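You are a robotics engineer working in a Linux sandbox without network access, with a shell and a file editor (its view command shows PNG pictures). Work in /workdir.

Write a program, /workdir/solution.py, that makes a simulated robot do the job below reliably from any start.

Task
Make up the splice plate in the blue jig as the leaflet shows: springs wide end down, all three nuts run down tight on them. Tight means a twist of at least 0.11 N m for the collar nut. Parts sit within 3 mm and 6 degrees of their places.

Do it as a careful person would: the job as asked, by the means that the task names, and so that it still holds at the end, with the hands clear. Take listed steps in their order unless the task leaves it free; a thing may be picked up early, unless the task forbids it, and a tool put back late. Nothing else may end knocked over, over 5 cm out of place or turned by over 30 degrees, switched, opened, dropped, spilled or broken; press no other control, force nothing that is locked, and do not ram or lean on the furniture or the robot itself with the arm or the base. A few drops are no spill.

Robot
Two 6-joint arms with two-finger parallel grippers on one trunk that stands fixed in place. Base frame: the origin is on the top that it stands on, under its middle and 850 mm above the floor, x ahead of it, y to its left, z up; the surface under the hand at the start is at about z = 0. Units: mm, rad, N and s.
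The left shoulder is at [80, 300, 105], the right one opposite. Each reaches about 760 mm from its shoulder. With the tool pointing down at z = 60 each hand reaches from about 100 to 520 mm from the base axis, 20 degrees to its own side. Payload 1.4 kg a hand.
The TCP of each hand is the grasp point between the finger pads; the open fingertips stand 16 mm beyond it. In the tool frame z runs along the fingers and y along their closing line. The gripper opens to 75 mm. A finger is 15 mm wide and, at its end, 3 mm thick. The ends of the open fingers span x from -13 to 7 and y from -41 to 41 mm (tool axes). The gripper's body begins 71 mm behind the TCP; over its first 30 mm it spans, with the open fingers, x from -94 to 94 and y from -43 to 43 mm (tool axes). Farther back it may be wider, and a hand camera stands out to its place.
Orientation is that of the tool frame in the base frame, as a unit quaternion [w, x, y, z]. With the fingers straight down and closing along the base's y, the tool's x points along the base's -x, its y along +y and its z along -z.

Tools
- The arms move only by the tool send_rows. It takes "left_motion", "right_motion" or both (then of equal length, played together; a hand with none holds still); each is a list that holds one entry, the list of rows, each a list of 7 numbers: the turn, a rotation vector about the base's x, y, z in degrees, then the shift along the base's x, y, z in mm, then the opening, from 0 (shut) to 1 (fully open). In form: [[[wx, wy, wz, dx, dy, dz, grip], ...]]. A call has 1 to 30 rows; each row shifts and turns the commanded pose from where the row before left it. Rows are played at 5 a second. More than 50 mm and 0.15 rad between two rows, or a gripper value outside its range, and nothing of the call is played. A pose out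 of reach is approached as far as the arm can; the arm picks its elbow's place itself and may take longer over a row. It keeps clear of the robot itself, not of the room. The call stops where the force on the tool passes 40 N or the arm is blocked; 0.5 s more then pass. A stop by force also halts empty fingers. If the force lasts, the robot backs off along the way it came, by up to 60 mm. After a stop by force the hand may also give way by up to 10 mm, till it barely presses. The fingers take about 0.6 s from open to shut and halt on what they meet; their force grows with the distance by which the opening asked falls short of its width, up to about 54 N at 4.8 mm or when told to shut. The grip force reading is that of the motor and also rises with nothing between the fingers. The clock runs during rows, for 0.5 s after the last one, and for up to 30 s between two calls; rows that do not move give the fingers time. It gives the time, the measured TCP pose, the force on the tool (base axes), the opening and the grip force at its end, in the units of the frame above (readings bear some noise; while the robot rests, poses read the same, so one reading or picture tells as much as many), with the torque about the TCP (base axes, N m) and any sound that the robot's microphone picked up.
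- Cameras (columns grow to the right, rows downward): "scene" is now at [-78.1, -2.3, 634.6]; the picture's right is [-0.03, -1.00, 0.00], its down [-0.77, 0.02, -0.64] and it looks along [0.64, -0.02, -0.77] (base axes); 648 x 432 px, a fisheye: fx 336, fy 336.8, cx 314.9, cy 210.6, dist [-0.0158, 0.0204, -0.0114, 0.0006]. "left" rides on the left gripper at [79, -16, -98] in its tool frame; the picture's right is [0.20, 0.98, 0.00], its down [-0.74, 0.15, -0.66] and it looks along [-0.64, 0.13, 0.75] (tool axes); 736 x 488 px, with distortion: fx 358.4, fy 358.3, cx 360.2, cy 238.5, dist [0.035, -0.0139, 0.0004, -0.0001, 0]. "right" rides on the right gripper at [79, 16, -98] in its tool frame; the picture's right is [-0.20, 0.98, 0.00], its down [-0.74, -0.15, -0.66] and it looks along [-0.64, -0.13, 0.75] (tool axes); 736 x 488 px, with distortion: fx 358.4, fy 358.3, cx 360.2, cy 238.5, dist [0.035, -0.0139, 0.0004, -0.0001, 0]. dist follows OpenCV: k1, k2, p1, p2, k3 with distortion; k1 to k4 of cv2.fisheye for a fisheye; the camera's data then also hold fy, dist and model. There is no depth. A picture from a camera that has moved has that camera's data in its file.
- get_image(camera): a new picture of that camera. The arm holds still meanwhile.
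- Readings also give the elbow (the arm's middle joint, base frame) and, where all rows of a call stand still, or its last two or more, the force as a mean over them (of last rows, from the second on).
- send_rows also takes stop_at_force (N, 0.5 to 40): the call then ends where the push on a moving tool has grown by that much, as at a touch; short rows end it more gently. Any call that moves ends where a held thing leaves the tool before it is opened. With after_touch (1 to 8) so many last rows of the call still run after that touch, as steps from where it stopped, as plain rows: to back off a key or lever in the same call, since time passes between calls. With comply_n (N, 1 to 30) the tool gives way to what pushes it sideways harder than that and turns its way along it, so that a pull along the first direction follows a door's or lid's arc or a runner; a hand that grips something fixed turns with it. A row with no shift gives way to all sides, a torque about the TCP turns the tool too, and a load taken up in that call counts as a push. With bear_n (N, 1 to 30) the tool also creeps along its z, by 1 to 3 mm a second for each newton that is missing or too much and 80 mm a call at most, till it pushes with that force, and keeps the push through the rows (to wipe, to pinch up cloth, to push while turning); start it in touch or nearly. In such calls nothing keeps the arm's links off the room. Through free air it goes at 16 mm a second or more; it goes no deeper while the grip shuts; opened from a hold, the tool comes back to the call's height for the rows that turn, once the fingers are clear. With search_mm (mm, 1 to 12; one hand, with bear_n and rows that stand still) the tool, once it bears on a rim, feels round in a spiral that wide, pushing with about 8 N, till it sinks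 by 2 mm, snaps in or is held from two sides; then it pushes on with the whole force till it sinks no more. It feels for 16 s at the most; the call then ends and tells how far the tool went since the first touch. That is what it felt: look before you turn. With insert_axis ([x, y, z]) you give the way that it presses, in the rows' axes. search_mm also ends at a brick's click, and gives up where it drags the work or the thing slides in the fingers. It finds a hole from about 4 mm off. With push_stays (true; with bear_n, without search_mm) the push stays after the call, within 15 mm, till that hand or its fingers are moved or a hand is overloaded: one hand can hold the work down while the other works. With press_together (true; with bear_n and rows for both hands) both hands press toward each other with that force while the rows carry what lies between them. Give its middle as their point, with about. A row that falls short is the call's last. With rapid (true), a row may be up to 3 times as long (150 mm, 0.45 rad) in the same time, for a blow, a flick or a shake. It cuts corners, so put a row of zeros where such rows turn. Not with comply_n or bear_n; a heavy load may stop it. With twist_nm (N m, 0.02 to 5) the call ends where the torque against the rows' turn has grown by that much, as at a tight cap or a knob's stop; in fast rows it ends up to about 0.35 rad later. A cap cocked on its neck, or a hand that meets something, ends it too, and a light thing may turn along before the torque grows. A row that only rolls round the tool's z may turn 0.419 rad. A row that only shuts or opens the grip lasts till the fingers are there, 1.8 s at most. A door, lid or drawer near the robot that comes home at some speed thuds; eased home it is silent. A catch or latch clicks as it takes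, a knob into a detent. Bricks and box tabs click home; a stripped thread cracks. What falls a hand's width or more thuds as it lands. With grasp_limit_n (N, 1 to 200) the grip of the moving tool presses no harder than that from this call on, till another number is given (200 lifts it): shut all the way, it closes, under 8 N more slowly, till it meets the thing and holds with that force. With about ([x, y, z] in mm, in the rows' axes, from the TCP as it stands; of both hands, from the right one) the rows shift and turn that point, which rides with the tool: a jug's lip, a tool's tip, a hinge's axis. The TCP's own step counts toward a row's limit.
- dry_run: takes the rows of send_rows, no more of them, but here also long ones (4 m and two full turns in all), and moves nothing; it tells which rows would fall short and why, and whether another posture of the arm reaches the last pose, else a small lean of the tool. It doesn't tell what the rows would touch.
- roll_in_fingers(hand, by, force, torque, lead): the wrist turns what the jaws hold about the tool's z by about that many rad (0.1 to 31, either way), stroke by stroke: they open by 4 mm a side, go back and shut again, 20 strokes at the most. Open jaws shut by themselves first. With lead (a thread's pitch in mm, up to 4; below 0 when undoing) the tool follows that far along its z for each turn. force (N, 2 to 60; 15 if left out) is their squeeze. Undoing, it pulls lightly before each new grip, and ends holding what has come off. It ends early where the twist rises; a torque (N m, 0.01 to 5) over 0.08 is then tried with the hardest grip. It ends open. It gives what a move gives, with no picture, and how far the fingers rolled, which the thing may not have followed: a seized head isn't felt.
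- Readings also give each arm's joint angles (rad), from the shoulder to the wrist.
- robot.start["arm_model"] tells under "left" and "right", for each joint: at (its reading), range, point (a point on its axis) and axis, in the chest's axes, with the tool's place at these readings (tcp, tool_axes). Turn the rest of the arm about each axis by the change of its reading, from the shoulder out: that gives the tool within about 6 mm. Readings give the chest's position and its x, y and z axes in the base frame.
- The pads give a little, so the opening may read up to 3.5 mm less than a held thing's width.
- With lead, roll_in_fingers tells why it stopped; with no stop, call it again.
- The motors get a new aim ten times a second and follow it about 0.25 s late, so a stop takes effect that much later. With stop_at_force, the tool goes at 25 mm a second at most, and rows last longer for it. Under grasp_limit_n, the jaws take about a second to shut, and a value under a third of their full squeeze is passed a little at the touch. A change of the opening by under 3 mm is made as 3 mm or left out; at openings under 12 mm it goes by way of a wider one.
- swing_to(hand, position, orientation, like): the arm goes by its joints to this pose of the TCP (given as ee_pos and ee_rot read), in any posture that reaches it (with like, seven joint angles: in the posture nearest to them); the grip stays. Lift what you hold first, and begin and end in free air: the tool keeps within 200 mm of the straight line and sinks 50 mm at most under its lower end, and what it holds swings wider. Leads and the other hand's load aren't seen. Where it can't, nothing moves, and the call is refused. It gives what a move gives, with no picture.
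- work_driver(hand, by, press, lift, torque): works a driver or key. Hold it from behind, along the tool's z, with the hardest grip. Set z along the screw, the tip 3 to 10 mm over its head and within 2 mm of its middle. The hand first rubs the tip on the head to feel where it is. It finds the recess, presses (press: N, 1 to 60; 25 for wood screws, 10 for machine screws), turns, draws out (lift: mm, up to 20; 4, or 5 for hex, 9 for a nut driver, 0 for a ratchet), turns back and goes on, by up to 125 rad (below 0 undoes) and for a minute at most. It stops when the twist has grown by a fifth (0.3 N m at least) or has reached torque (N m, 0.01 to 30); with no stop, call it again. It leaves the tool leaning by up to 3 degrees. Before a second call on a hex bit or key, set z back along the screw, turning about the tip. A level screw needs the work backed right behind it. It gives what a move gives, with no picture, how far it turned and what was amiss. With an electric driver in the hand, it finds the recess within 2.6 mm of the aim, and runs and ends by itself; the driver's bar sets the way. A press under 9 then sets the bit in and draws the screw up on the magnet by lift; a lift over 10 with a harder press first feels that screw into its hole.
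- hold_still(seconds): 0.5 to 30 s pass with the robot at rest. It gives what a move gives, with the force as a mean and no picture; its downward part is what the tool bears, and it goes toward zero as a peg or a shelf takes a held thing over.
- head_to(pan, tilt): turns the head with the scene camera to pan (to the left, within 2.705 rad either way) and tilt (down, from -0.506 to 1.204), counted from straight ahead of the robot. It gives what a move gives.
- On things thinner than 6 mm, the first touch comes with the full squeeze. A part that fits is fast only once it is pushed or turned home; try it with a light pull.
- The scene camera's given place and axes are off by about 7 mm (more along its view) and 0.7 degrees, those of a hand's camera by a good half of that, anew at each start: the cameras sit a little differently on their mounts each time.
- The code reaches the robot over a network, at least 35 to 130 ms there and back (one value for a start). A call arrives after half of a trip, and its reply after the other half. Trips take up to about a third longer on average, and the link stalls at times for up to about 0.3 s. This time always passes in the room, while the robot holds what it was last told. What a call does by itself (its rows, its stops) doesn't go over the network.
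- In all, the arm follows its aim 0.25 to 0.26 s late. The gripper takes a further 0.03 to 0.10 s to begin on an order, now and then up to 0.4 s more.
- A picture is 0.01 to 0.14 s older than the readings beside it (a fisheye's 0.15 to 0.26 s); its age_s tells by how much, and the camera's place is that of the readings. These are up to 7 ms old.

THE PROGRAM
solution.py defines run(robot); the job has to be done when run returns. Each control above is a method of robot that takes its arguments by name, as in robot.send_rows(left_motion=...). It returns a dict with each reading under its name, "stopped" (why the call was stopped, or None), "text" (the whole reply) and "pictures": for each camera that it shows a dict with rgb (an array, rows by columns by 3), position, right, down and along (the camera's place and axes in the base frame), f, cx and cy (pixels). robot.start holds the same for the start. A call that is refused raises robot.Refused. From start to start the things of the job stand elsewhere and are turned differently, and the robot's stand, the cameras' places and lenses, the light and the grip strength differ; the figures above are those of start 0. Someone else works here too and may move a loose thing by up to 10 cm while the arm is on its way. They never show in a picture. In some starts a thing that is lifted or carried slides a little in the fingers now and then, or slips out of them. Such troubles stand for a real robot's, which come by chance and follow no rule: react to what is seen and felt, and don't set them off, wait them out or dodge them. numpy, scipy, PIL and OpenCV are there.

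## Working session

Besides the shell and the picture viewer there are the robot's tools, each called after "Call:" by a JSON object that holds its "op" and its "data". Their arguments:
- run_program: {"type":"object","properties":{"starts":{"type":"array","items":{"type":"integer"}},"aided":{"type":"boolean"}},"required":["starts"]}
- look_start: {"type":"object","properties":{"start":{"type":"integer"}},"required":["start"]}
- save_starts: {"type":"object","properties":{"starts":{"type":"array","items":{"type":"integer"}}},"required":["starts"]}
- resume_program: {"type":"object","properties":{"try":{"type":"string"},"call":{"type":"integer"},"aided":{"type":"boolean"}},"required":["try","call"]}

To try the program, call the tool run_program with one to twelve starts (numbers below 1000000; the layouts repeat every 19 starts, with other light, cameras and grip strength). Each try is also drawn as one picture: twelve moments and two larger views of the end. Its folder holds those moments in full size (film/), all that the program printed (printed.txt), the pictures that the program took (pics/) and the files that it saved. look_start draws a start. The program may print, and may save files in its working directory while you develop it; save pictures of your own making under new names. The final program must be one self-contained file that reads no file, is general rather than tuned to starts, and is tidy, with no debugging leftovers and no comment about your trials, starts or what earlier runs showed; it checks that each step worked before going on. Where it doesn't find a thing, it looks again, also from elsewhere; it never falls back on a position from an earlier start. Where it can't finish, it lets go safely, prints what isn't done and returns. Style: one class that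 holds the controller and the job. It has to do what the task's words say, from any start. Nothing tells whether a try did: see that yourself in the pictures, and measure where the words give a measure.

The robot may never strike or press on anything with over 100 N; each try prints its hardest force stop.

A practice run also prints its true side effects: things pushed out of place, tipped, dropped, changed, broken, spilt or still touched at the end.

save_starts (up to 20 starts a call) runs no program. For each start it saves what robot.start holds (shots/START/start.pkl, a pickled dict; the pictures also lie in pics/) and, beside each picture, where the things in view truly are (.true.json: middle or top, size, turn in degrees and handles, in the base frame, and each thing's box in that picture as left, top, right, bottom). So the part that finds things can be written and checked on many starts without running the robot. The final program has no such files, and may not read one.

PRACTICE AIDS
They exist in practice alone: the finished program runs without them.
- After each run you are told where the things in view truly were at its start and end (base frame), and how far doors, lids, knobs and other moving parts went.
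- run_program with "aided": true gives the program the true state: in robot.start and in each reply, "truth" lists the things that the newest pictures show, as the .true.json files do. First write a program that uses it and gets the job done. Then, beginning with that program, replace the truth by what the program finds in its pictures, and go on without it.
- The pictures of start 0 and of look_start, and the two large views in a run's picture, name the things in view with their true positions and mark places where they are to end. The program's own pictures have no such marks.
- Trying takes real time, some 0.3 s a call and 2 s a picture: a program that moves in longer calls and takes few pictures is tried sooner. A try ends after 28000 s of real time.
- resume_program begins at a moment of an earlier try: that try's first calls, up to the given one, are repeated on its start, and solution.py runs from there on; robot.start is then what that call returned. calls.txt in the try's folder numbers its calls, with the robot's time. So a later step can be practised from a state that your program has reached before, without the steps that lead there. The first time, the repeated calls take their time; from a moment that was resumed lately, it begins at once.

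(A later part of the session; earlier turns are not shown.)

Call:
{"op": "run_program", "data": {"starts": [224,243,156,162,164,158,161,169,155,176,154,166], "aided": true}}

```text
start 224: the program ran to its end; ended at 1617 s after 1002 calls; force stops 0; side effects: none; picture: runs/023_start224/film.png
truly, at the start (base frame, mm): splice plate middle [230.0, 343.0, 27.0], turned -90.0 degrees; bare bolt middle [166.0, 218.0, 38.0], turned 67.0 degrees; dished washer middle [230.0, -205.0, 23.0], turned -90.0 degrees; cone spring middle [300.0, -205.0, 23.0], turned -90.0 degrees; dished washer middle [230.0, -270.0, 23.0], turned -90.0 degrees; cone spring middle [291.0, -297.0, 23.0], turned -117.0 degrees; bare bolt middle [441.0, 324.0, 38.0], turned -5.0 degrees; dished washer middle [230.0, -335.0, 23.0], turned -90.0 degrees; cone spring middle [439.0, -334.0, 23.0], turned 84.0 degrees; collar nut middle [179.0, -116.0, 19.0], turned 59.0 degrees; collar nut middle [391.0, -319.0, 19.0], turned -122.0 degrees; slotted rail middle [600.0, -141.0, 50.0], turned -90.0 degrees; leaflet middle [423.0, 50.0, 145.0], turned -90.0 degrees; green kit board middle [325.0, 50.0, 12.0], turned -90.0 degrees; bolt jig middle [230.0, 50.0, 24.0], turned -90.0 degrees; slotted rail middle [595.0, 442.0, 50.0], turned -89.0 degrees
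truly, at the end (base frame, mm): splice plate middle [230.0, 50.0, 40.0], turned 90.0 degrees; bare bolt middle [230.0, -50.0, 52.0], turned 88.0 degrees; dished washer middle [229.0, 151.0, 44.0], turned -165.0 degrees; cone spring middle [230.0, 150.0, 57.0], turned -106.0 degrees; dished washer middle [230.0, 48.0, 44.0], turned -91.0 degrees; cone spring middle [229.0, 49.0, 57.0], turned -21.0 degrees; dished washer middle [230.0, -50.0, 44.0], turned -60.0 degrees; cone spring middle [231.0, -50.0, 57.0], turned 129.0 degrees; collar nut middle [230.0, 150.0, 74.0], turned 82.0 degrees; collar nut middle [230.0, -50.0, 74.0], turned 155.0 degrees; collar nut middle [230.0, 50.0, 74.0], turned -82.0 degrees; ring spanner middle [196.0, -603.0, 4.0], turned -78.0 degrees; marker pen middle [280.0, -590.0, 9.0], turned -65.0 degrees; short bracket middle [420.0, -630.0, 6.0], turned -20.0 degrees; bolt jig middle [230.0, 50.0, 24.0], turned -90.0 degrees; deep socket middle [361.0, 789.0, 195.0], turned to -0.0 degrees (shut 0.0, open 360.0)
truly, parts that move: flange nut turns from 0 (shut) to 3703 (open) degrees: -0 at the start, -0 to -0 on the way, 0 at the end; sprung washer slides from 0 (shut) to 18 (open) mm: -0 at the start, -0 to 8 on the way, -0 at the end; deep socket turns from 0 (shut) to 360 (open) degrees: -0 at the start, -0 to -0 on the way, -0 at the end; flange nut turns from 0 (shut) to 3703 (open) degrees: 0 at the start, 0 to 0 on the way, 0 at the end; flange nut turns from 0 (shut) to 3703 (open) degrees: 0 at the start, 0 to 0 on the way, 0 at the end; flange nut turns from 0 (shut) to 2051 (open) degrees: 0 at the start, 0 to 0 on the way, 0 at the end; flange nut turns from 0 (shut) to 3703 (open) degrees: -0 at the start, -0 to -0 on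 the way, -0 at the end; flange nut turns from 0 (shut) to 3703 (open) degrees: -0 at the start, -0 to -0 on the way, -0 at the end
The splice plate is made up and its three nuts are tight.

start 243: the program ran to its end; ended at 1664 s after 1138 calls; force stops 0; side effects: none; picture: runs/023_start243/film.png
truly, at the start (base frame, mm): splice plate middle [230.0, 343.0, 27.0], turned -90.0 degrees; bare bolt middle [166.0, 218.0, 38.0], turned 67.0 degrees; dished washer middle [230.0, -205.0, 23.0], turned -90.0 degrees; cone spring middle [300.0, -205.0, 23.0], turned -90.0 degrees; bare bolt middle [423.0, 410.0, 38.0], turned -96.0 degrees; dished washer middle [230.0, -270.0, 23.0], turned -90.0 degrees; cone spring middle [291.0, -297.0, 23.0], turned -117.0 degrees; bare bolt middle [441.0, 324.0, 38.0], turned -5.0 degrees; dished washer middle [230.0, -335.0, 23.0], turned -90.0 degrees; cone spring middle [439.0, -334.0, 23.0], turned 84.0 degrees; collar nut middle [179.0, -116.0, 19.0], turned 59.0 degrees; collar nut middle [391.0, -319.0, 19.0], turned -122.0 degrees; slotted rail middle [600.0, -141.0, 50.0], turned -90.0 degrees; leaflet middle [423.0, 50.0, 145.0], turned -90.0 degrees; green kit board middle [325.0, 50.0, 12.0], turned -90.0 degrees; bolt jig middle [230.0, 50.0, 24.0], turned -90.0 degrees
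truly, at the end (base frame, mm): splice plate middle [230.0, 52.0, 40.0], turned 90.0 degrees; bare bolt middle [230.0, -50.0, 52.0], turned 88.0 degrees; dished washer middle [229.0, 149.0, 44.0], turned -149.0 degrees; cone spring middle [230.0, 149.0, 57.0], turned -88.0 degrees; dished washer middle [231.0, 49.0, 44.0], turned -61.0 degrees; dished washer middle [230.0, -51.0, 44.0], turned -16.0 degrees; cone spring middle [230.0, -49.0, 57.0], turned 141.0 degrees; collar nut middle [230.0, 149.0, 74.0], turned 97.0 degrees; collar nut middle [230.0, -50.0, 74.0], turned 154.0 degrees; collar nut middle [230.0, 49.0, 74.0], turned 40.0 degrees; ring spanner middle [196.0, -603.0, 4.0], turned -78.0 degrees; marker pen middle [280.0, -590.0, 9.0], turned -65.0 degrees; hammer bolt middle [193.0, 668.0, 23.0], turned 92.0 degrees; sprung washer middle [186.0, 668.0, 15.0], slid to -0.0 (shut 0.0, open 18.0); short bracket middle [420.0, -630.0, 6.0], turned -20.0 degrees; bolt jig middle [230.0, 50.0, 24.0], turned -90.0 degrees
truly, parts that move: flange nut turns from 0 (shut) to 3703 (open) degrees: -0 at the start, -0 to -0 on the way, -0 at the end; flange nut turns from 0 (shut) to 3703 (open) degrees: -0 at the start, -0 to -0 on the way, -0 at the end; sprung washer slides from 0 (shut) to 18 (open) mm: -0 at the start, -0 to 8 on the way, -0 at the end; flange nut turns from 0 (shut) to 3703 (open) degrees: 0 at the start, 0 to 0 on the way, 0 at the end; flange nut turns from 0 (shut) to 3703 (open) degrees: 0 at the start, 0 to 0 on the way, 0 at the end; flange nut turns from 0 (shut) to 3703 (open) degrees: 0 at the start, 0 to 0 on the way, 0 at the end; flange nut turns from 0 (shut) to 2051 (open) degrees: 0 at the start, 0 to 0 on the way, 0 at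 the end
The splice plate is made up and its three nuts are tight.

start 156: the program ran to its end; ended at 2018 s after 1372 calls; force stops 0; side effects: none; picture: runs/023_start156/film.png
truly, at the start (base frame, mm): splice plate middle [230.0, 343.0, 27.0], turned -90.0 degrees; bare bolt middle [334.0, 493.0, 26.0], turned -127.0 degrees; dished washer middle [230.0, -205.0, 23.0], turned -90.0 degrees; cone spring middle [300.0, -205.0, 23.0], turned -90.0 degrees; bare bolt middle [452.0, 320.0, 38.0], turned 66.0 degrees; dished washer middle [230.0, -270.0, 23.0], turned -90.0 degrees; cone spring middle [300.0, -270.0, 23.0], turned -90.0 degrees; dished washer middle [230.0, -335.0, 23.0], turned -90.0 degrees; cone spring middle [376.0, -362.0, 23.0], turned 31.0 degrees; collar nut middle [150.0, -85.0, 19.0], turned -73.0 degrees; collar nut middle [370.0, -270.0, 19.0], turned -90.0 degrees; collar nut middle [432.0, -346.0, 19.0], turned -151.0 degrees; slotted rail middle [600.0, -141.0, 50.0], turned -90.0 degrees; leaflet middle [423.0, 50.0, 145.0], turned -90.0 degrees; green kit board middle [325.0, 50.0, 12.0], turned -90.0 degrees; bolt jig middle [230.0, 50.0, 24.0], turned -90.0 degrees
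truly, at the end (base frame, mm): splice plate middle [230.0, 49.0, 40.0], turned 90.0 degrees; dished washer middle [228.0, 150.0, 44.0], turned -60.0 degrees; cone spring middle [228.0, 150.0, 57.0], turned -47.0 degrees; bare bolt middle [230.0, 49.0, 52.0], turned 88.0 degrees; dished washer middle [229.0, 49.0, 44.0], turned -15.0 degrees; cone spring middle [230.0, 49.0, 57.0], turned 70.0 degrees; bare bolt middle [230.0, 149.0, 52.0], turned -91.0 degrees; dished washer middle [228.0, -51.0, 44.0], turned -45.0 degrees; cone spring middle [231.0, -49.0, 57.0], turned 101.0 degrees; collar nut middle [230.0, 149.0, 74.0], turned -83.0 degrees; collar nut middle [230.0, 49.0, 74.0], turned -145.0 degrees; collar nut middle [230.0, -50.0, 74.0], turned 156.0 degrees; marker pen middle [280.0, -590.0, 9.0], turned -65.0 degrees; ring spanner middle [196.0, -603.0, 4.0], turned -78.0 degrees; short bracket middle [420.0, -630.0, 6.0], turned -20.0 degrees; deep socket middle [361.0, 789.0, 195.0], turned to -0.0 degrees (shut 0.0, open 360.0)
truly, parts that move: sprung washer slides from 0 (shut) to 18 (open) mm: -0 at the start, -0 to 8 on the way, -0 at the end; deep socket turns from 0 (shut) to 360 (open) degrees: -0 at the start, -0 to -0 on the way, -0 at the end; flange nut turns from 0 (shut) to 3703 (open) degrees: 0 at the start, 0 to 0 on the way, 0 at the end; flange nut turns from 0 (shut) to 2051 (open) degrees: 0 at the start, 0 to 0 on the way, 0 at the end; flange nut turns from 0 (shut) to 3703 (open) degrees: 0 at the start, 0 to 0 on the way, 0 at the end; flange nut turns from 0 (shut) to 3703 (open) degrees: -0 at the start, -0 to -0 on the way, -0 at the end
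The splice plate is made up and its three nuts are tight.

start 162: the program ran to its end; ended at 1477 s after 1028 calls; force stops 0; side effects: none; picture: runs/023_start162/film.png
truly, at the start (base frame, mm): splice plate middle [280.0, 393.0, 27.0], turned -90.0 degrees; bare bolt middle [340.0, 404.0, 38.0], turned 55.0 degrees; dished washer middle [280.0, -155.0, 23.0], turned -90.0 degrees; cone spring middle [479.0, -153.0, 23.0], turned -169.0 degrees; bare bolt middle [474.0, 405.0, 38.0], turned -57.0 degrees; dished washer middle [280.0, -220.0, 23.0], turned -90.0 degrees; cone spring middle [362.0, -235.0, 23.0], turned -15.0 degrees; bare bolt middle [212.0, 417.0, 38.0], turned 173.0 degrees; dished washer middle [280.0, -285.0, 23.0], turned -90.0 degrees; cone spring middle [334.0, -301.0, 23.0], turned 73.0 degrees; collar nut middle [499.0, -207.0, 19.0], turned 162.0 degrees; collar nut middle [332.0, -118.0, 19.0], turned -47.0 degrees; collar nut middle [418.0, -338.0, 7.0], turned -109.0 degrees; bolt jig middle [280.0, 100.0, 24.0], turned -90.0 degrees; green kit board middle [375.0, 100.0, 12.0], turned -90.0 degrees; leaflet middle [473.0, 100.0, 145.0], turned -90.0 degrees
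truly, at the end (base frame, mm): splice plate middle [281.0, 99.0, 40.0], turned 90.0 degrees; bare bolt middle [280.0, -1.0, 52.0], turned 88.0 degrees; dished washer middle [281.0, 200.0, 44.0], turned 61.0 degrees; bare bolt middle [280.0, 99.0, 52.0], turned -92.0 degrees; dished washer middle [280.0, 100.0, 44.0], turned 61.0 degrees; cone spring middle [281.0, 100.0, 57.0], turned 167.0 degrees; dished washer middle [279.0, -2.0, 44.0], turned -30.0 degrees; cone spring middle [280.0, 0.0, 57.0], turned 132.0 degrees; collar nut middle [280.0, 99.0, 74.0], turned -147.0 degrees; collar nut middle [280.0, 199.0, 74.0], turned -16.0 degrees; collar nut middle [280.0, -1.0, 74.0], turned 40.0 degrees; ring spanner middle [246.0, -553.0, 4.0], turned -78.0 degrees; marker pen middle [330.0, -540.0, 9.0], turned -65.0 degrees; short bracket middle [470.0, -580.0, 6.0], turned -20.0 degrees; bolt jig middle [280.0, 100.0, 24.0], turned -90.0 degrees; rail offcut middle [338.0, -765.0, 50.0], turned -180.0 degrees
truly, parts that move: flange nut turns from 0 (shut) to 3703 (open) degrees: -0 at the start, -0 to -0 on the way, -0 at the end; flange nut turns from 0 (shut) to 3703 (open) degrees: -0 at the start, -0 to -0 on the way, -0 at the end; flange nut turns from 0 (shut) to 3703 (open) degrees: 0 at the start, 0 to 0 on the way, -0 at the end; sprung washer slides from 0 (shut) to 18 (open) mm: -0 at the start, -0 to 8 on the way, -0 at the end; flange nut turns from 0 (shut) to 2051 (open) degrees: 0 at the start, 0 to 0 on the way, 0 at the end
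The splice plate is made up and its three nuts are tight.

start 164: the program ran to its end; ended at 1745 s after 1140 calls; force stops 0; side effects: none; picture: runs/023_start164/film.png
truly, at the start (base frame, mm): splice plate middle [230.0, 393.0, 27.0], turned -90.0 degrees; bare bolt middle [362.0, 465.0, 38.0], turned -90.0 degrees; dished washer middle [230.0, -155.0, 23.0], turned -90.0 degrees; cone spring middle [285.0, -178.0, 23.0], turned -77.0 degrees; bare bolt middle [402.0, 367.0, 38.0], turned -138.0 degrees; dished washer middle [230.0, -220.0, 23.0], turned -90.0 degrees; cone spring middle [447.0, -228.0, 23.0], turned 41.0 degrees; bare bolt middle [290.0, 472.0, 38.0], turned 84.0 degrees; dished washer middle [230.0, -285.0, 23.0], turned -90.0 degrees; cone spring middle [301.0, -314.0, 23.0], turned 141.0 degrees; collar nut middle [370.0, -155.0, 19.0], turned -90.0 degrees; collar nut middle [435.0, -307.0, 19.0], turned -33.0 degrees; collar nut middle [353.0, -300.0, 19.0], turned 155.0 degrees; leaflet middle [424.0, 100.0, 145.0], turned -90.0 degrees; green kit board middle [325.0, 100.0, 12.0], turned -90.0 degrees; bolt jig middle [230.0, 100.0, 24.0], turned -90.0 degrees
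truly, at the end (base frame, mm): splice plate middle [230.0, 102.0, 40.0], turned 90.0 degrees; bare bolt middle [230.0, 99.0, 52.0], turned -92.0 degrees; dished washer middle [229.0, 198.0, 44.0], turned 60.0 degrees; cone spring middle [229.0, 199.0, 57.0], turned 7.0 degrees; bare bolt middle [230.0, -1.0, 52.0], turned 88.0 degrees; dished washer middle [231.0, 101.0, 44.0], turned 36.0 degrees; cone spring middle [230.0, 101.0, 57.0], turned -78.0 degrees; bare bolt middle [230.0, 199.0, 52.0], turned 88.0 degrees; dished washer middle [231.0, 0.0, 44.0], turned -45.0 degrees; cone spring middle [231.0, 0.0, 57.0], turned -161.0 degrees; collar nut middle [230.0, 199.0, 74.0], turned 96.0 degrees; collar nut middle [230.0, -1.0, 74.0], turned 159.0 degrees; collar nut middle [230.0, 99.0, 74.0], turned -17.0 degrees; ring spanner middle [196.0, -553.0, 4.0], turned -78.0 degrees; marker pen middle [280.0, -540.0, 9.0], turned -65.0 degrees; short bracket middle [420.0, -580.0, 6.0], turned -20.0 degrees
truly, parts that move: flange nut turns from 0 (shut) to 3703 (open) degrees: -0 at the start, -0 to -0 on the way, 0 at the end; sprung washer slides from 0 (shut) to 18 (open) mm: -0 at the start, -0 to 8 on the way, -0 at the end; flange nut turns from 0 (shut) to 3703 (open) degrees: -0 at the start, -0 to -0 on the way, -0 at the end; flange nut turns from 0 (shut) to 3703 (open) degrees: -0 at the start, -0 to -0 on the way, -0 at the end; flange nut turns from 0 (shut) to 3703 (open) degrees: 0 at the start, 0 to 0 on the way, 0 at the end
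The splice plate is made up and its three nuts are tight.

start 158: the program ran to its end; ended at 1558 s after 1028 calls; force stops 0; side effects: none; picture: runs/023_start158/film.png
truly, at the start (base frame, mm): splice plate middle [230.0, 443.0, 27.0], turned -90.0 degrees; bare bolt middle [394.0, 469.0, 38.0], turned 60.0 degrees; dished washer middle [230.0, -105.0, 23.0], turned -90.0 degrees; cone spring middle [300.0, -105.0, 23.0], turned -90.0 degrees; dished washer middle [230.0, -170.0, 23.0], turned -90.0 degrees; cone spring middle [300.0, -170.0, 23.0], turned -90.0 degrees; bare bolt middle [370.0, 392.0, 38.0], turned 47.0 degrees; dished washer middle [230.0, -235.0, 23.0], turned -90.0 degrees; cone spring middle [407.0, -299.0, 11.0], turned -26.0 degrees; collar nut middle [152.0, 11.0, 19.0], turned -168.0 degrees; collar nut middle [288.0, -213.0, 19.0], turned 2.0 degrees; collar nut middle [468.0, -214.0, 19.0], turned 129.0 degrees; leaflet middle [423.0, 150.0, 145.0], turned -90.0 degrees; green kit board middle [325.0, 150.0, 12.0], turned -90.0 degrees; bolt jig middle [230.0, 150.0, 24.0], turned -90.0 degrees; short bracket middle [420.0, -530.0, 6.0], turned -20.0 degrees
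truly, at the end (base frame, mm): splice plate middle [230.0, 149.0, 40.0], turned 90.0 degrees; dished washer middle [230.0, 250.0, 44.0], turned -90.0 degrees; bare bolt middle [230.0, 49.0, 52.0], turned 88.0 degrees; dished washer middle [230.0, 150.0, 44.0], turned 45.0 degrees; cone spring middle [231.0, 149.0, 57.0], turned 176.0 degrees; bare bolt middle [230.0, 149.0, 52.0], turned 89.0 degrees; dished washer middle [232.0, 50.0, 44.0], turned -43.0 degrees; cone spring middle [231.0, 49.0, 57.0], turned 107.0 degrees; collar nut middle [230.0, 249.0, 74.0], turned -81.0 degrees; collar nut middle [230.0, 149.0, 74.0], turned -22.0 degrees; collar nut middle [230.0, 49.0, 74.0], turned 97.0 degrees; ring spanner middle [196.0, -503.0, 4.0], turned -78.0 degrees; marker pen middle [280.0, -490.0, 9.0], turned -65.0 degrees; short bracket middle [420.0, -530.0, 6.0], turned -20.0 degrees; bolt jig middle [230.0, 150.0, 24.0], turned -90.0 degrees; rail offcut middle [288.0, -715.0, 50.0], turned -180.0 degrees
truly, parts that move: flange nut turns from 0 (shut) to 3703 (open) degrees: -0 at the start, -0 to -0 on the way, 0 at the end; flange nut turns from 0 (shut) to 1438 (open) degrees: 0 at the start, 0 to 0 on the way, 0 at the end; flange nut turns from 0 (shut) to 2051 (open) degrees: 0 at the start, 0 to 0 on the way, 0 at the end
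The splice plate is made up and its three nuts are tight.

start 161: the program ran to its end; ended at 1515 s after 996 calls; force stops 0; side effects: none; picture: runs/023_start161/film.png
truly, at the start (base frame, mm): splice plate middle [280.0, 443.0, 27.0], turned -90.0 degrees; bare bolt middle [207.0, 361.0, 38.0], turned -55.0 degrees; dished washer middle [280.0, -105.0, 23.0], turned -90.0 degrees; cone spring middle [350.0, -105.0, 23.0], turned -90.0 degrees; bare bolt middle [446.0, 557.0, 38.0], turned -95.0 degrees; dished washer middle [280.0, -170.0, 23.0], turned -90.0 degrees; cone spring middle [357.0, -192.0, 23.0], turned 168.0 degrees; bare bolt middle [213.0, 176.0, 38.0], turned 153.0 degrees; dished washer middle [280.0, -235.0, 23.0], turned -90.0 degrees; cone spring middle [370.0, -242.0, 23.0], turned -7.0 degrees; collar nut middle [186.0, -69.0, 19.0], turned 134.0 degrees; collar nut middle [420.0, -170.0, 19.0], turned -90.0 degrees; collar nut middle [511.0, -256.0, 19.0], turned -64.0 degrees; bolt jig middle [280.0, 150.0, 24.0], turned -90.0 degrees; green kit board middle [375.0, 150.0, 12.0], turned -90.0 degrees; leaflet middle [473.0, 150.0, 145.0], turned -90.0 degrees
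truly, at the end (base frame, mm): splice plate middle [280.0, 149.0, 40.0], turned 90.0 degrees; bare bolt middle [280.0, 149.0, 52.0], turned -92.0 degrees; cone spring middle [279.0, 249.0, 57.0], turned 54.0 degrees; dished washer middle [280.0, 149.0, 44.0], turned -46.0 degrees; cone spring middle [280.0, 149.0, 57.0], turned -148.0 degrees; bare bolt middle [280.0, 49.0, 52.0], turned -92.0 degrees; dished washer middle [279.0, 49.0, 44.0], turned -45.0 degrees; cone spring middle [281.0, 50.0, 57.0], turned -6.0 degrees; collar nut middle [280.0, 249.0, 74.0], turned -140.0 degrees; collar nut middle [280.0, 149.0, 74.0], turned -25.0 degrees; collar nut middle [280.0, 49.0, 74.0], turned -87.0 degrees; ring spanner middle [246.0, -503.0, 4.0], turned -78.0 degrees; marker pen middle [330.0, -490.0, 9.0], turned -65.0 degrees; short bracket middle [470.0, -530.0, 6.0], turned -20.0 degrees; bolt jig middle [280.0, 150.0, 24.0], turned -90.0 degrees; rail offcut middle [338.0, -715.0, 50.0], turned -180.0 degrees
truly, parts that move: flange nut turns from 0 (shut) to 3703 (open) degrees: 0 at the start, 0 to 0 on the way, 0 at the end; flange nut turns from 0 (shut) to 3703 (open) degrees: -0 at the start, -0 to -0 on the way, -0 at the end; flange nut turns from 0 (shut) to 3703 (open) degrees: -0 at the start, -0 to -0 on the way, -0 at the end
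The splice plate is made up and its three nuts are tight.

start 169: the program ran to its end; ended at 1598 s after 1029 calls; force stops 0; side effects: none; picture: runs/023_start169/film.png
truly, at the start (base frame, mm): splice plate middle [280.0, 393.0, 27.0], turned -90.0 degrees; bare bolt middle [181.0, 334.0, 38.0], turned 102.0 degrees; dished washer middle [280.0, -155.0, 23.0], turned -90.0 degrees; cone spring middle [214.0, -96.0, 23.0], turned 134.0 degrees; dished washer middle [280.0, -220.0, 23.0], turned -90.0 degrees; cone spring middle [349.0, -238.0, 23.0], turned -86.0 degrees; bare bolt middle [453.0, 512.0, 38.0], turned 128.0 degrees; dished washer middle [280.0, -285.0, 23.0], turned -90.0 degrees; cone spring middle [350.0, -285.0, 23.0], turned -90.0 degrees; collar nut middle [342.0, -93.0, 19.0], turned -166.0 degrees; collar nut middle [452.0, -218.0, 19.0], turned 23.0 degrees; collar nut middle [394.0, -314.0, 19.0], turned -101.0 degrees; bolt jig middle [280.0, 100.0, 24.0], turned -90.0 degrees; green kit board middle [375.0, 100.0, 12.0], turned -90.0 degrees; leaflet middle [473.0, 100.0, 145.0], turned -90.0 degrees; marker pen middle [330.0, -540.0, 9.0], turned -65.0 degrees
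truly, at the end (base frame, mm): splice plate middle [280.0, 99.0, 40.0], turned 90.0 degrees; bare bolt middle [280.0, 0.0, 52.0], turned 88.0 degrees; dished washer middle [278.0, 199.0, 44.0], turned 58.0 degrees; bare bolt middle [280.0, 99.0, 52.0], turned -92.0 degrees; dished washer middle [278.0, 99.0, 44.0], turned -134.0 degrees; cone spring middle [279.0, 100.0, 57.0], turned -170.0 degrees; dished washer middle [281.0, -2.0, 44.0], turned -29.0 degrees; cone spring middle [280.0, -1.0, 57.0], turned -56.0 degrees; collar nut middle [280.0, 199.0, 74.0], turned 157.0 degrees; collar nut middle [280.0, 99.0, 74.0], turned 38.0 degrees; collar nut middle [280.0, 0.0, 74.0], turned -25.0 degrees; ring spanner middle [246.0, -553.0, 4.0], turned -78.0 degrees; marker pen middle [330.0, -540.0, 9.0], turned -65.0 degrees; short bracket middle [470.0, -580.0, 6.0], turned -20.0 degrees; bolt jig middle [280.0, 100.0, 24.0], turned -90.0 degrees; flange nut middle [338.0, -765.0, 126.0], turned to 0.0 degrees (shut 0.0, open 1438.0)
truly, parts that move: flange nut turns from 0 (shut) to 3703 (open) degrees: -0 at the start, -0 to -0 on the way, -0 at the end; flange nut turns from 0 (shut) to 3703 (open) degrees: -0 at the start, -0 to -0 on the way, -0 at the end; flange nut turns from 0 (shut) to 3703 (open) degrees: 0 at the start, 0 to 0 on the way, 0 at the end; sprung washer slides from 0 (shut) to 18 (open) mm: -0 at the start, -0 to -0 on the way, -0 at the end; flange nut turns from 0 (shut) to 3703 (open) degrees: 0 at the start, 0 to 0 on the way, 0 at the end; flange nut turns from 0 (shut) to 3703 (open) degrees: 0 at the start, 0 to 0 on the way, 0 at the end; flange nut turns from 0 (shut) to 2051 (open) degrees: 0 at the start, 0 to 0 on the way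, 0 at the end; flange nut turns from 0 (shut) to 1438 (open) degrees: 0 at the start, 0 to 0 on the way, 0 at the end
The splice plate is made up and its three nuts are tight.

start 155: the program ran to its end; ended at 1327 s after 898 calls; force stops 0; side effects: none; picture: runs/023_start155/film.png
truly, at the start (base frame, mm): splice plate middle [280.0, 393.0, 27.0], turned -90.0 degrees; bare bolt middle [210.0, 448.0, 38.0], turned -105.0 degrees; dished washer middle [280.0, -155.0, 23.0], turned -90.0 degrees; cone spring middle [342.0, -147.0, 23.0], turned -95.0 degrees; bare bolt middle [461.0, 408.0, 38.0], turned 69.0 degrees; dished washer middle [280.0, -220.0, 23.0], turned -90.0 degrees; cone spring middle [350.0, -220.0, 23.0], turned -90.0 degrees; bare bolt middle [402.0, 543.0, 26.0], turned 59.0 degrees; dished washer middle [280.0, -285.0, 23.0], turned -90.0 degrees; cone spring middle [485.0, -238.0, 23.0], turned -94.0 degrees; collar nut middle [320.0, -65.0, 19.0], turned -23.0 degrees; collar nut middle [405.0, -233.0, 19.0], turned 146.0 degrees; collar nut middle [420.0, -285.0, 19.0], turned -90.0 degrees; bolt jig middle [280.0, 100.0, 24.0], turned -90.0 degrees; green kit board middle [375.0, 100.0, 12.0], turned -90.0 degrees; leaflet middle [473.0, 100.0, 145.0], turned -90.0 degrees
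truly, at the end (base frame, mm): splice plate middle [279.0, 98.0, 40.0], turned 90.0 degrees; bare bolt middle [280.0, 100.0, 52.0], turned -92.0 degrees; dished washer middle [279.0, 200.0, 44.0], turned 60.0 degrees; bare bolt middle [280.0, 0.0, 52.0], turned 88.0 degrees; dished washer middle [280.0, 99.0, 44.0], turned 59.0 degrees; cone spring middle [280.0, 100.0, 57.0], turned 134.0 degrees; dished washer middle [283.0, 1.0, 44.0], turned -63.0 degrees; cone spring middle [281.0, 0.0, 57.0], turned 8.0 degrees; collar nut middle [280.0, 200.0, 74.0], turned 41.0 degrees; collar nut middle [280.0, 100.0, 74.0], turned -142.0 degrees; collar nut middle [280.0, 0.0, 74.0], turned -16.0 degrees; ring spanner middle [246.0, -553.0, 4.0], turned -78.0 degrees; marker pen middle [330.0, -540.0, 9.0], turned -65.0 degrees; short bracket middle [470.0, -580.0, 6.0], turned -20.0 degrees; bolt jig middle [280.0, 100.0, 24.0], turned -90.0 degrees; flange nut middle [338.0, -765.0, 126.0], turned to 0.0 degrees (shut 0.0, open 1438.0)
truly, parts that move: sprung washer slides from 0 (shut) to 18 (open) mm: -0 at the start, -0 to -0 on the way, -0 at the end; flange nut turns from 0 (shut) to 3703 (open) degrees: 0 at the start, 0 to 0 on the way, 0 at the end; flange nut turns from 0 (shut) to 1438 (open) degrees: 0 at the start, 0 to 0 on the way, 0 at the end
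The splice plate is made up and its three nuts are tight.

start 176: the program ran to its end; ended at 1370 s after 985 calls; force stops 0; side effects: none; picture: runs/023_start176/film.png
truly, at the start (base frame, mm): splice plate middle [280.0, 793.0, 27.0], turned -90.0 degrees; bare bolt middle [441.0, 827.0, 38.0], turned -27.0 degrees; dished washer middle [280.0, 245.0, 23.0], turned -90.0 degrees; cone spring middle [344.0, 233.0, 23.0], turned -175.0 degrees; bare bolt middle [224.0, 701.0, 38.0], turned 150.0 degrees; dished washer middle [280.0, 180.0, 23.0], turned -90.0 degrees; cone spring middle [350.0, 180.0, 23.0], turned -90.0 degrees; bare bolt middle [223.0, 837.0, 38.0], turned -112.0 degrees; dished washer middle [280.0, 115.0, 23.0], turned -90.0 degrees; cone spring middle [360.0, 86.0, 23.0], turned -31.0 degrees; collar nut middle [235.0, 296.0, 19.0], turned -148.0 degrees; collar nut middle [420.0, 180.0, 19.0], turned -90.0 degrees; collar nut middle [216.0, 62.0, 7.0], turned 142.0 degrees; sprung washer middle [438.0, -365.0, 111.0], slid to 11.0 (shut 0.0, open 18.0); flange nut middle [338.0, -365.0, 126.0], turned to 0.0 degrees (shut 0.0, open 1438.0); sprung washer middle [338.0, -365.0, 111.0], slid to 11.0 (shut 0.0, open 18.0)
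truly, at the end (base frame, mm): splice plate middle [280.0, 501.0, 40.0], turned -90.0 degrees; bare bolt middle [280.0, 500.0, 52.0], turned -92.0 degrees; dished washer middle [282.0, 599.0, 44.0], turned -16.0 degrees; cone spring middle [282.0, 600.0, 57.0], turned -84.0 degrees; bare bolt middle [280.0, 400.0, 52.0], turned 88.0 degrees; dished washer middle [279.0, 499.0, 44.0], turned -46.0 degrees; cone spring middle [279.0, 499.0, 57.0], turned 32.0 degrees; bare bolt middle [280.0, 600.0, 52.0], turned 88.0 degrees; dished washer middle [278.0, 399.0, 44.0], turned -91.0 degrees; cone spring middle [278.0, 399.0, 57.0], turned 23.0 degrees; collar nut middle [280.0, 600.0, 74.0], turned -83.0 degrees; collar nut middle [280.0, 500.0, 74.0], turned -149.0 degrees; collar nut middle [280.0, 400.0, 74.0], turned -144.0 degrees; flange nut middle [338.0, -365.0, 126.0], turned to 0.0 degrees (shut 0.0, open 1438.0); sprung washer middle [338.0, -365.0, 111.0], slid to 11.0 (shut 0.0, open 18.0); hammer bolt middle [338.0, -365.0, 112.0], turned -90.0 degrees
truly, parts that move: sprung washer slides from 0 (shut) to 18 (open) mm: 11 at the start, 11 to 11 on the way, 11 at the end; flange nut turns from 0 (shut) to 1438 (open) degrees: 0 at the start, 0 to 0 on the way, 0 at the end; flange nut turns from 0 (shut) to 1438 (open) degrees: 0 at the start, 0 to 0 on the way, 0 at the end; flange nut turns from 0 (shut) to 1438 (open) degrees: 0 at the start, 0 to 0 on the way, 0 at the end
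The splice plate is made up and its three nuts are tight.

start 154: the program ran to its end; ended at 1536 s after 1017 calls; force stops 0; side effects: none; picture: runs/023_start154/film.png
truly, at the start (base frame, mm): splice plate middle [280.0, 293.0, 27.0], turned -90.0 degrees; bare bolt middle [469.0, 313.0, 38.0], turned 123.0 degrees; dished washer middle [280.0, -255.0, 23.0], turned -90.0 degrees; cone spring middle [190.0, -5.0, 23.0], turned -144.0 degrees; bare bolt middle [505.0, 266.0, 38.0], turned -145.0 degrees; dished washer middle [280.0, -320.0, 23.0], turned -90.0 degrees; cone spring middle [350.0, -320.0, 23.0], turned -90.0 degrees; bare bolt middle [222.0, 162.0, 38.0], turned 77.0 degrees; dished washer middle [280.0, -385.0, 23.0], turned -90.0 degrees; cone spring middle [388.0, -435.0, 18.0], turned 71.0 degrees; collar nut middle [212.0, -121.0, 19.0], turned 11.0 degrees; collar nut middle [420.0, -320.0, 19.0], turned -90.0 degrees; collar nut middle [510.0, -409.0, 19.0], turned 13.0 degrees; slotted rail middle [645.0, 392.0, 50.0], turned -89.0 degrees; slotted rail middle [650.0, -191.0, 50.0], turned -90.0 degrees; sprung washer middle [649.0, 152.0, 111.0], slid to 8.0 (shut 0.0, open 18.0)
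truly, at the end (base frame, mm): splice plate middle [280.0, -2.0, 40.0], turned 90.0 degrees; bare bolt middle [280.0, 100.0, 52.0], turned 88.0 degrees; dished washer middle [281.0, 100.0, 44.0], turned 61.0 degrees; cone spring middle [281.0, 101.0, 57.0], turned -124.0 degrees; bare bolt middle [280.0, 0.0, 52.0], turned -92.0 degrees; dished washer middle [283.0, 0.0, 44.0], turned -17.0 degrees; cone spring middle [282.0, 0.0, 57.0], turned -14.0 degrees; bare bolt middle [280.0, -100.0, 52.0], turned 88.0 degrees; dished washer middle [280.0, -101.0, 44.0], turned -16.0 degrees; cone spring middle [280.0, -101.0, 57.0], turned -52.0 degrees; collar nut middle [280.0, 100.0, 74.0], turned -86.0 degrees; collar nut middle [280.0, 0.0, 74.0], turned 97.0 degrees; collar nut middle [280.0, -100.0, 74.0], turned 157.0 degrees; ring spanner middle [246.0, -653.0, 4.0], turned -78.0 degrees; marker pen middle [330.0, -640.0, 9.0], turned -65.0 degrees; short bracket middle [470.0, -680.0, 6.0], turned -20.0 degrees
truly, parts that move: sprung washer slides from 0 (shut) to 18 (open) mm: 8 at the start, -0 to 8 on the way, -0 at the end; flange nut turns from 0 (shut) to 3703 (open) degrees: -0 at the start, -0 to -0 on the way, 0 at the end; flange nut turns from 0 (shut) to 3703 (open) degrees: -0 at the start, -0 to -0 on the way, -0 at the end; flange nut turns from 0 (shut) to 3703 (open) degrees: -0 at the start, -0 to -0 on the way, -0 at the end; flange nut turns from 0 (shut) to 3703 (open) degrees: 0 at the start, 0 to 0 on the way, 0 at the end; flange nut turns from 0 (shut) to 3703 (open) degrees: 0 at the start, 0 to 0 on the way, 0 at the end; flange nut turns from 0 (shut) to 2051 (open) degrees: 0 at the start, 0 to 0 on the way, 0 at the end
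The splice plate is made up and its three nuts are tight.

start 166: the program ran to its end; ended at 1380 s after 941 calls; force stops 0; side effects: none; picture: runs/023_start166/film.png
truly, at the start (base frame, mm): splice plate middle [230.0, 493.0, 27.0], turned -90.0 degrees; bare bolt middle [449.0, 489.0, 38.0], turned -40.0 degrees; dished washer middle [230.0, -55.0, 23.0], turned -90.0 degrees; cone spring middle [300.0, -55.0, 23.0], turned -90.0 degrees; bare bolt middle [146.0, 482.0, 38.0], turned 18.0 degrees; dished washer middle [230.0, -120.0, 23.0], turned -90.0 degrees; cone spring middle [300.0, -120.0, 23.0], turned -90.0 degrees; bare bolt middle [158.0, 318.0, 38.0], turned -27.0 degrees; dished washer middle [230.0, -185.0, 23.0], turned -90.0 degrees; cone spring middle [300.0, -185.0, 23.0], turned -90.0 degrees; collar nut middle [200.0, 26.0, 19.0], turned 115.0 degrees; collar nut middle [370.0, -120.0, 19.0], turned -90.0 degrees; collar nut middle [449.0, -224.0, 19.0], turned -19.0 degrees; leaflet middle [423.0, 200.0, 145.0], turned -90.0 degrees; green kit board middle [325.0, 200.0, 12.0], turned -90.0 degrees; bolt jig middle [230.0, 200.0, 24.0], turned -90.0 degrees
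truly, at the end (base frame, mm): splice plate middle [230.0, 200.0, 40.0], turned 90.0 degrees; dished washer middle [230.0, 298.0, 44.0], turned -104.0 degrees; cone spring middle [230.0, 299.0, 57.0], turned -76.0 degrees; dished washer middle [229.0, 200.0, 44.0], turned -150.0 degrees; cone spring middle [230.0, 199.0, 57.0], turned 48.0 degrees; bare bolt middle [230.0, 99.0, 52.0], turned -92.0 degrees; dished washer middle [230.0, 100.0, 44.0], turned -122.0 degrees; cone spring middle [229.0, 100.0, 57.0], turned -53.0 degrees; collar nut middle [230.0, 299.0, 74.0], turned 156.0 degrees; collar nut middle [230.0, 199.0, 74.0], turned -24.0 degrees; collar nut middle [230.0, 99.0, 74.0], turned -26.0 degrees; ring spanner middle [196.0, -453.0, 4.0], turned -78.0 degrees; marker pen middle [280.0, -440.0, 9.0], turned -65.0 degrees; bolt jig middle [230.0, 200.0, 24.0], turned -90.0 degrees; short bracket middle [420.0, -480.0, 6.0], turned -20.0 degrees; rail offcut middle [288.0, -665.0, 50.0], turned -180.0 degrees
truly, parts that move: flange nut turns from 0 (shut) to 3703 (open) degrees: 0 at the start, 0 to 0 on the way, 0 at the end; flange nut turns from 0 (shut) to 2051 (open) degrees: 0 at the start, 0 to 0 on the way, 0 at the end; sprung washer slides from 0 (shut) to 18 (open) mm: 8 at the start, 8 to 8 on the way, 8 at the end
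The splice plate is made up and its three nuts are tight.
```

```bash
cd /workdir; f() { sed -e 's/ jump .*//; s/ F \[.*//; s/  */ /g; s/\[ /[/g; s/\.\([] ]\)/\1/g' | cut -c1-190; }; awk '/ATTEMPT washer -100/,/FITTED washer -100/' runs/023_start155/dev.txt | f; grep "merged.*washer\|FITTED spring -100\|FITTED nut -100" runs/023_start155/dev.txt | tail -3 | f; echo; awk '/ATTEMPT washer 0/,/FITTED washer 0/' runs/023_start154/dev.txt | f;  grep "merged.*washer\|FITTED spring 0\|FITTED nut 0" runs/023_start154/dev.txt | tail -5 | f; for s in runs/023_start*; do echo $s $(grep -c TROUBLE $s/dev.txt) $(grep -c PINCH $s/dev.txt) $(grep -c SOUND $s/dev.txt) $(grep -c REFUSED $s/dev.txt) $(grep -c SHORT $s/dev.txt) $(grep -c DRY $s/dev.txt); done; grep -h TROUBLE runs/023_start*/dev.txt | cut -c1-150 | awk '{$1="";$2="";print}' | sort | uniq -c | sort -rn
```

```text
 330 t446 ATTEMPT washer -100.0 cpu 49
 330 t446 plan washer -100.0 ('right', 'lean', 0, 'lvl', 1.5, 'bite', 4, 'open', 55, 'give', 0.0, 'direct')
 334 t457 locate 0.71 washer [0.5 -384.9 23.3] lean 2.5 yaw 6 | true [0 -385 23] tilt 0 yaw -90.0
 336 t459 locate 0.71 washer [0.7 -384.6 22.4] lean 0.7 yaw -0 | true [0 -385 23] tilt 0 yaw -90.0
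 340 t462 adv 4 short -0.1 miss [-0.4 0.1 -0 ]
 341 t465 width 35.0
 344 t470 load 0.57 d [-0 0 -0 -0 1 0] washer [0.3 -97.7 114.4] lean 1.1 yaw 30 | true [0 -98 114] tilt 3 yaw -59.0
 344 t470 bolt True bolt [-0.3 -100.3 52 ] lean 0.0 yaw 90 | true [0 -100 52] tilt 0 yaw 89.0
 349 t474 adv 5 short -0.0 miss [0.5 0.4 -0 ]
 350 t474 load 0.57 d [0 -0 -0 -0 0 0] washer [-1 -99.7 85.9] lean 0.4 yaw 30 | true [-1 -99 86] tilt 1 yaw -60.0
 360 t482 adv 10 short -0.2 miss [0.1 -0.7 -0.2]
 365 t486 adv 5 short -0.4 miss [-0 0.3 -0.4]
 366 t486 load 0.45 d [0 -0 0 -0 0 0] washer [0.3 -100.7 54.9] lean 0.4 yaw 30 | true [0 -100 55] tilt 2 yaw -60.0
 368 t487 adv 2 short 0.0 miss [0.6 -0.5 0 ]
 375 t495 let go washer [0.1 -99.1 51.3] lean 0.2 yaw 30 | true [3 -99 44] tilt 0 yaw -62.0
 376 t495 seat 0.42 washer [2.2 -99.6 44.5] lean 0.1 yaw 90 | true [3 -99 44] tilt 0 yaw -62.0
 378 t500 seat 0.51 washer [2.4 -99.9 44.5] lean 0.0 yaw 90 | true [3 -99 44] tilt 0 yaw -62.0
 381 t508 seat 0.70 washer [3.1 -99.5 44.5] lean 0.2 yaw 90 | true [3 -99 44] tilt 0 yaw -62.0
 381 t508 merged 0.70 washer [3.1 -100.2 44.5] lean 0.2 yaw 90 | true [3 -99 44] tilt 0 yaw -62.0
 381 t508 FITTED washer -100.0 [('bolt', [0, -100, 52], 0, 89), ('washer', [3, -99, 44], 0, -62)]
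 507 t695 merged 0.63 washer [3.1 -99.7 44.5] lean 0.2 yaw 90 | true [3 -99 44] tilt 0 yaw -62.0
 554 t754 FITTED spring -100.0 [('bolt', [0, -100, 52], 0, 89), ('washer', [3, -99, 44], 0, -62), ('spring', [1, -100, 57], 0, 9)]
 895 t1320 FITTED nut -100.0 [('bolt', [0, -100, 52], 0, 88), ('washer', [3, -99, 44], 0, -63), ('spring', [1, -100, 57], 0, 8), ('nut', [0, -100, 74], 0, -16)]

 306 t444 ATTEMPT washer 0.0 cpu 69
 306 t444 plan washer 0.0 ('right', 'lean', 0, 'lvl', 1.5, 'bite', 4, 'open', 55, 'give', 0.0, 'direct')
 310 t454 locate 0.70 washer [0.3 -319 23.1] lean 2.0 yaw -6 | true [0 -320 23] tilt 0 yaw -90.0
 312 t456 locate 0.70 washer [0.5 -318.5 22.7] lean 0.6 yaw 0 | true [0 -320 23] tilt 0 yaw -90.0
 316 t460 adv 4 short 0.4 miss [0.1 -0.1 0.4]
 317 t462 width 34.3
 320 t468 load 0.65 d [-0 -0 -0 -0 1 -0] washer [-3 0.7 114.1] lean 2.7 yaw 74 | true [-3 0 114] tilt 4 yaw -17.0
 320 t468 bolt True bolt [-0.4 0.1 52 ] lean 0.0 yaw 90 | true [0 0 52] tilt 0 yaw -89.0
 326 t473 adv 6 short -1.8 miss [-0.4 -0.3 -1.8]
 327 t473 load 0.63 d [-0 -0 0 -0 0 -0] washer [-0.7 -0.7 84.6] lean 0.4 yaw 75 | true [-1 -1 84] tilt 1 yaw -15.0
 334 t479 adv 7 short -1.5 miss [0.4 0.4 -1.5]
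 338 t482 adv 4 short 0.3 miss [0.2 -0.2 0.3]
 339 t482 load 0.55 d [0 0 0 -0 0 0] washer [0.5 -1.1 54.9] lean 0.5 yaw 75 | true [0 -2 55] tilt 2 yaw -16.0
 341 t484 adv 2 short -2.2 miss [-0.2 -1.1 -2.2]
 348 t493 let go washer [0.9 1.2 51.9] lean 0.5 yaw 75 | true [2 0 44] tilt 0 yaw -15.0
 349 t493 seat 0.55 washer [2 0.6 44.5] lean 0.3 yaw 90 | true [2 0 44] tilt 0 yaw -15.0
 353 t505 seat 0.69 washer [2.5 0.1 44.5] lean 0.1 yaw 90 | true [2 0 44] tilt 0 yaw -15.0
 353 t505 merged 0.69 washer [2.5 0.8 44.5] lean 0.1 yaw 90 | true [2 0 44] tilt 0 yaw -15.0
 353 t505 FITTED washer 0.0 [('plate', [0, -1, 40], 0, 90), ('bolt', [0, 0, 52], 0, -89), ('washer', [2, 0, 44], 0, -15)]
 523 t747 FITTED spring 0.0 [('plate', [0, -1, 40], 0, 90), ('bolt', [0, 0, 52], 0, -89), ('washer', [2, 0, 44], 0, -15), ('spring', [-1, -2, 57], 0, -13)]
 529 t761 merged 0.68 washer [0.9 -100.7 44.5] lean 0.0 yaw 90 | true [0 -101 44] tilt 0 yaw -15.0
 735 t1064 FITTED nut 0.0 [('plate', [0, -2, 40], 0, 90), ('bolt', [0, 0, 52], 0, -89), ('washer', [1, 0, 44], 0, -16), ('spring', [-2, -2, 57], 0, -13)]
 758 t1092 FITTED spring 0.0 [('plate', [0, -2, 40], 0, 90), ('bolt', [0, 0, 52], 0, -89), ('washer', [2, 0, 44], 0, -17), ('spring', [1, 0, 57], 0, -15)]
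 908 t1331 FITTED nut 0.0 [('plate', [0, -2, 40], 0, 90), ('bolt', [0, 0, 52], 0, -92), ('washer', [2, 0, 44], 0, -17), ('spring', [2, 0, 57], 0, -15), ('nut', [0, 0, 74], 0, 97)]
runs/023_start154 0 1 0 0 2 9
runs/023_start155 2 0 0 0 0 3
runs/023_start156 4 2 0 0 14 97
runs/023_start158 2 1 0 0 0 24
runs/023_start161 0 1 0 0 0 11
runs/023_start162 0 2 0 0 0 12
runs/023_start164 0 6 0 0 1 21
runs/023_start166 0 1 0 0 0 16
runs/023_start169 0 3 0 0 0 11
runs/023_start176 2 2 0 0 0 16
runs/023_start224 0 2 0 0 2 42
runs/023_start243 1 4 0 0 0 27
      2   TROUBLE RuntimeError('the spring is no longer where it was seen') ['attempt', 'bring', 'approach', 'locate', 'locate']
      2   TROUBLE RuntimeError('the fingers met something on their way to the nut') ['attempt', 'bring', 'take', 'take', 'close_on']
      1   TROUBLE RuntimeError('the nut is no longer where it was seen') ['attempt', 'bring', 'approach', 'locate', 'locate']
      1   TROUBLE RuntimeError('the fingers met something on their way to the bolt') ['attempt', 'bring', 'take', 'take', 'close_on']
      1   TROUBLE RuntimeError('the fingers closed badly on the washer') ['attempt', 'bring', 'take', 'take', 'close_on']
      1   TROUBLE RuntimeError('the bolt slipped out of the fingers') ['attempt', 'bring', 'enter', 'travel', 'route', 'sweep', 'play']
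      1   TROUBLE RuntimeError('the bolt is no longer where it was seen') ['attempt', 'bring', 'take', 'take', 'locate', 'locate']
      1   TROUBLE RuntimeError('the bolt is no longer where it was seen') ['attempt', 'bring', 'approach', 'locate', 'locate']
      1   TROUBLE RuntimeError('the bolt has not stayed at its place') ['attempt', 'bring', 'check_set']
```

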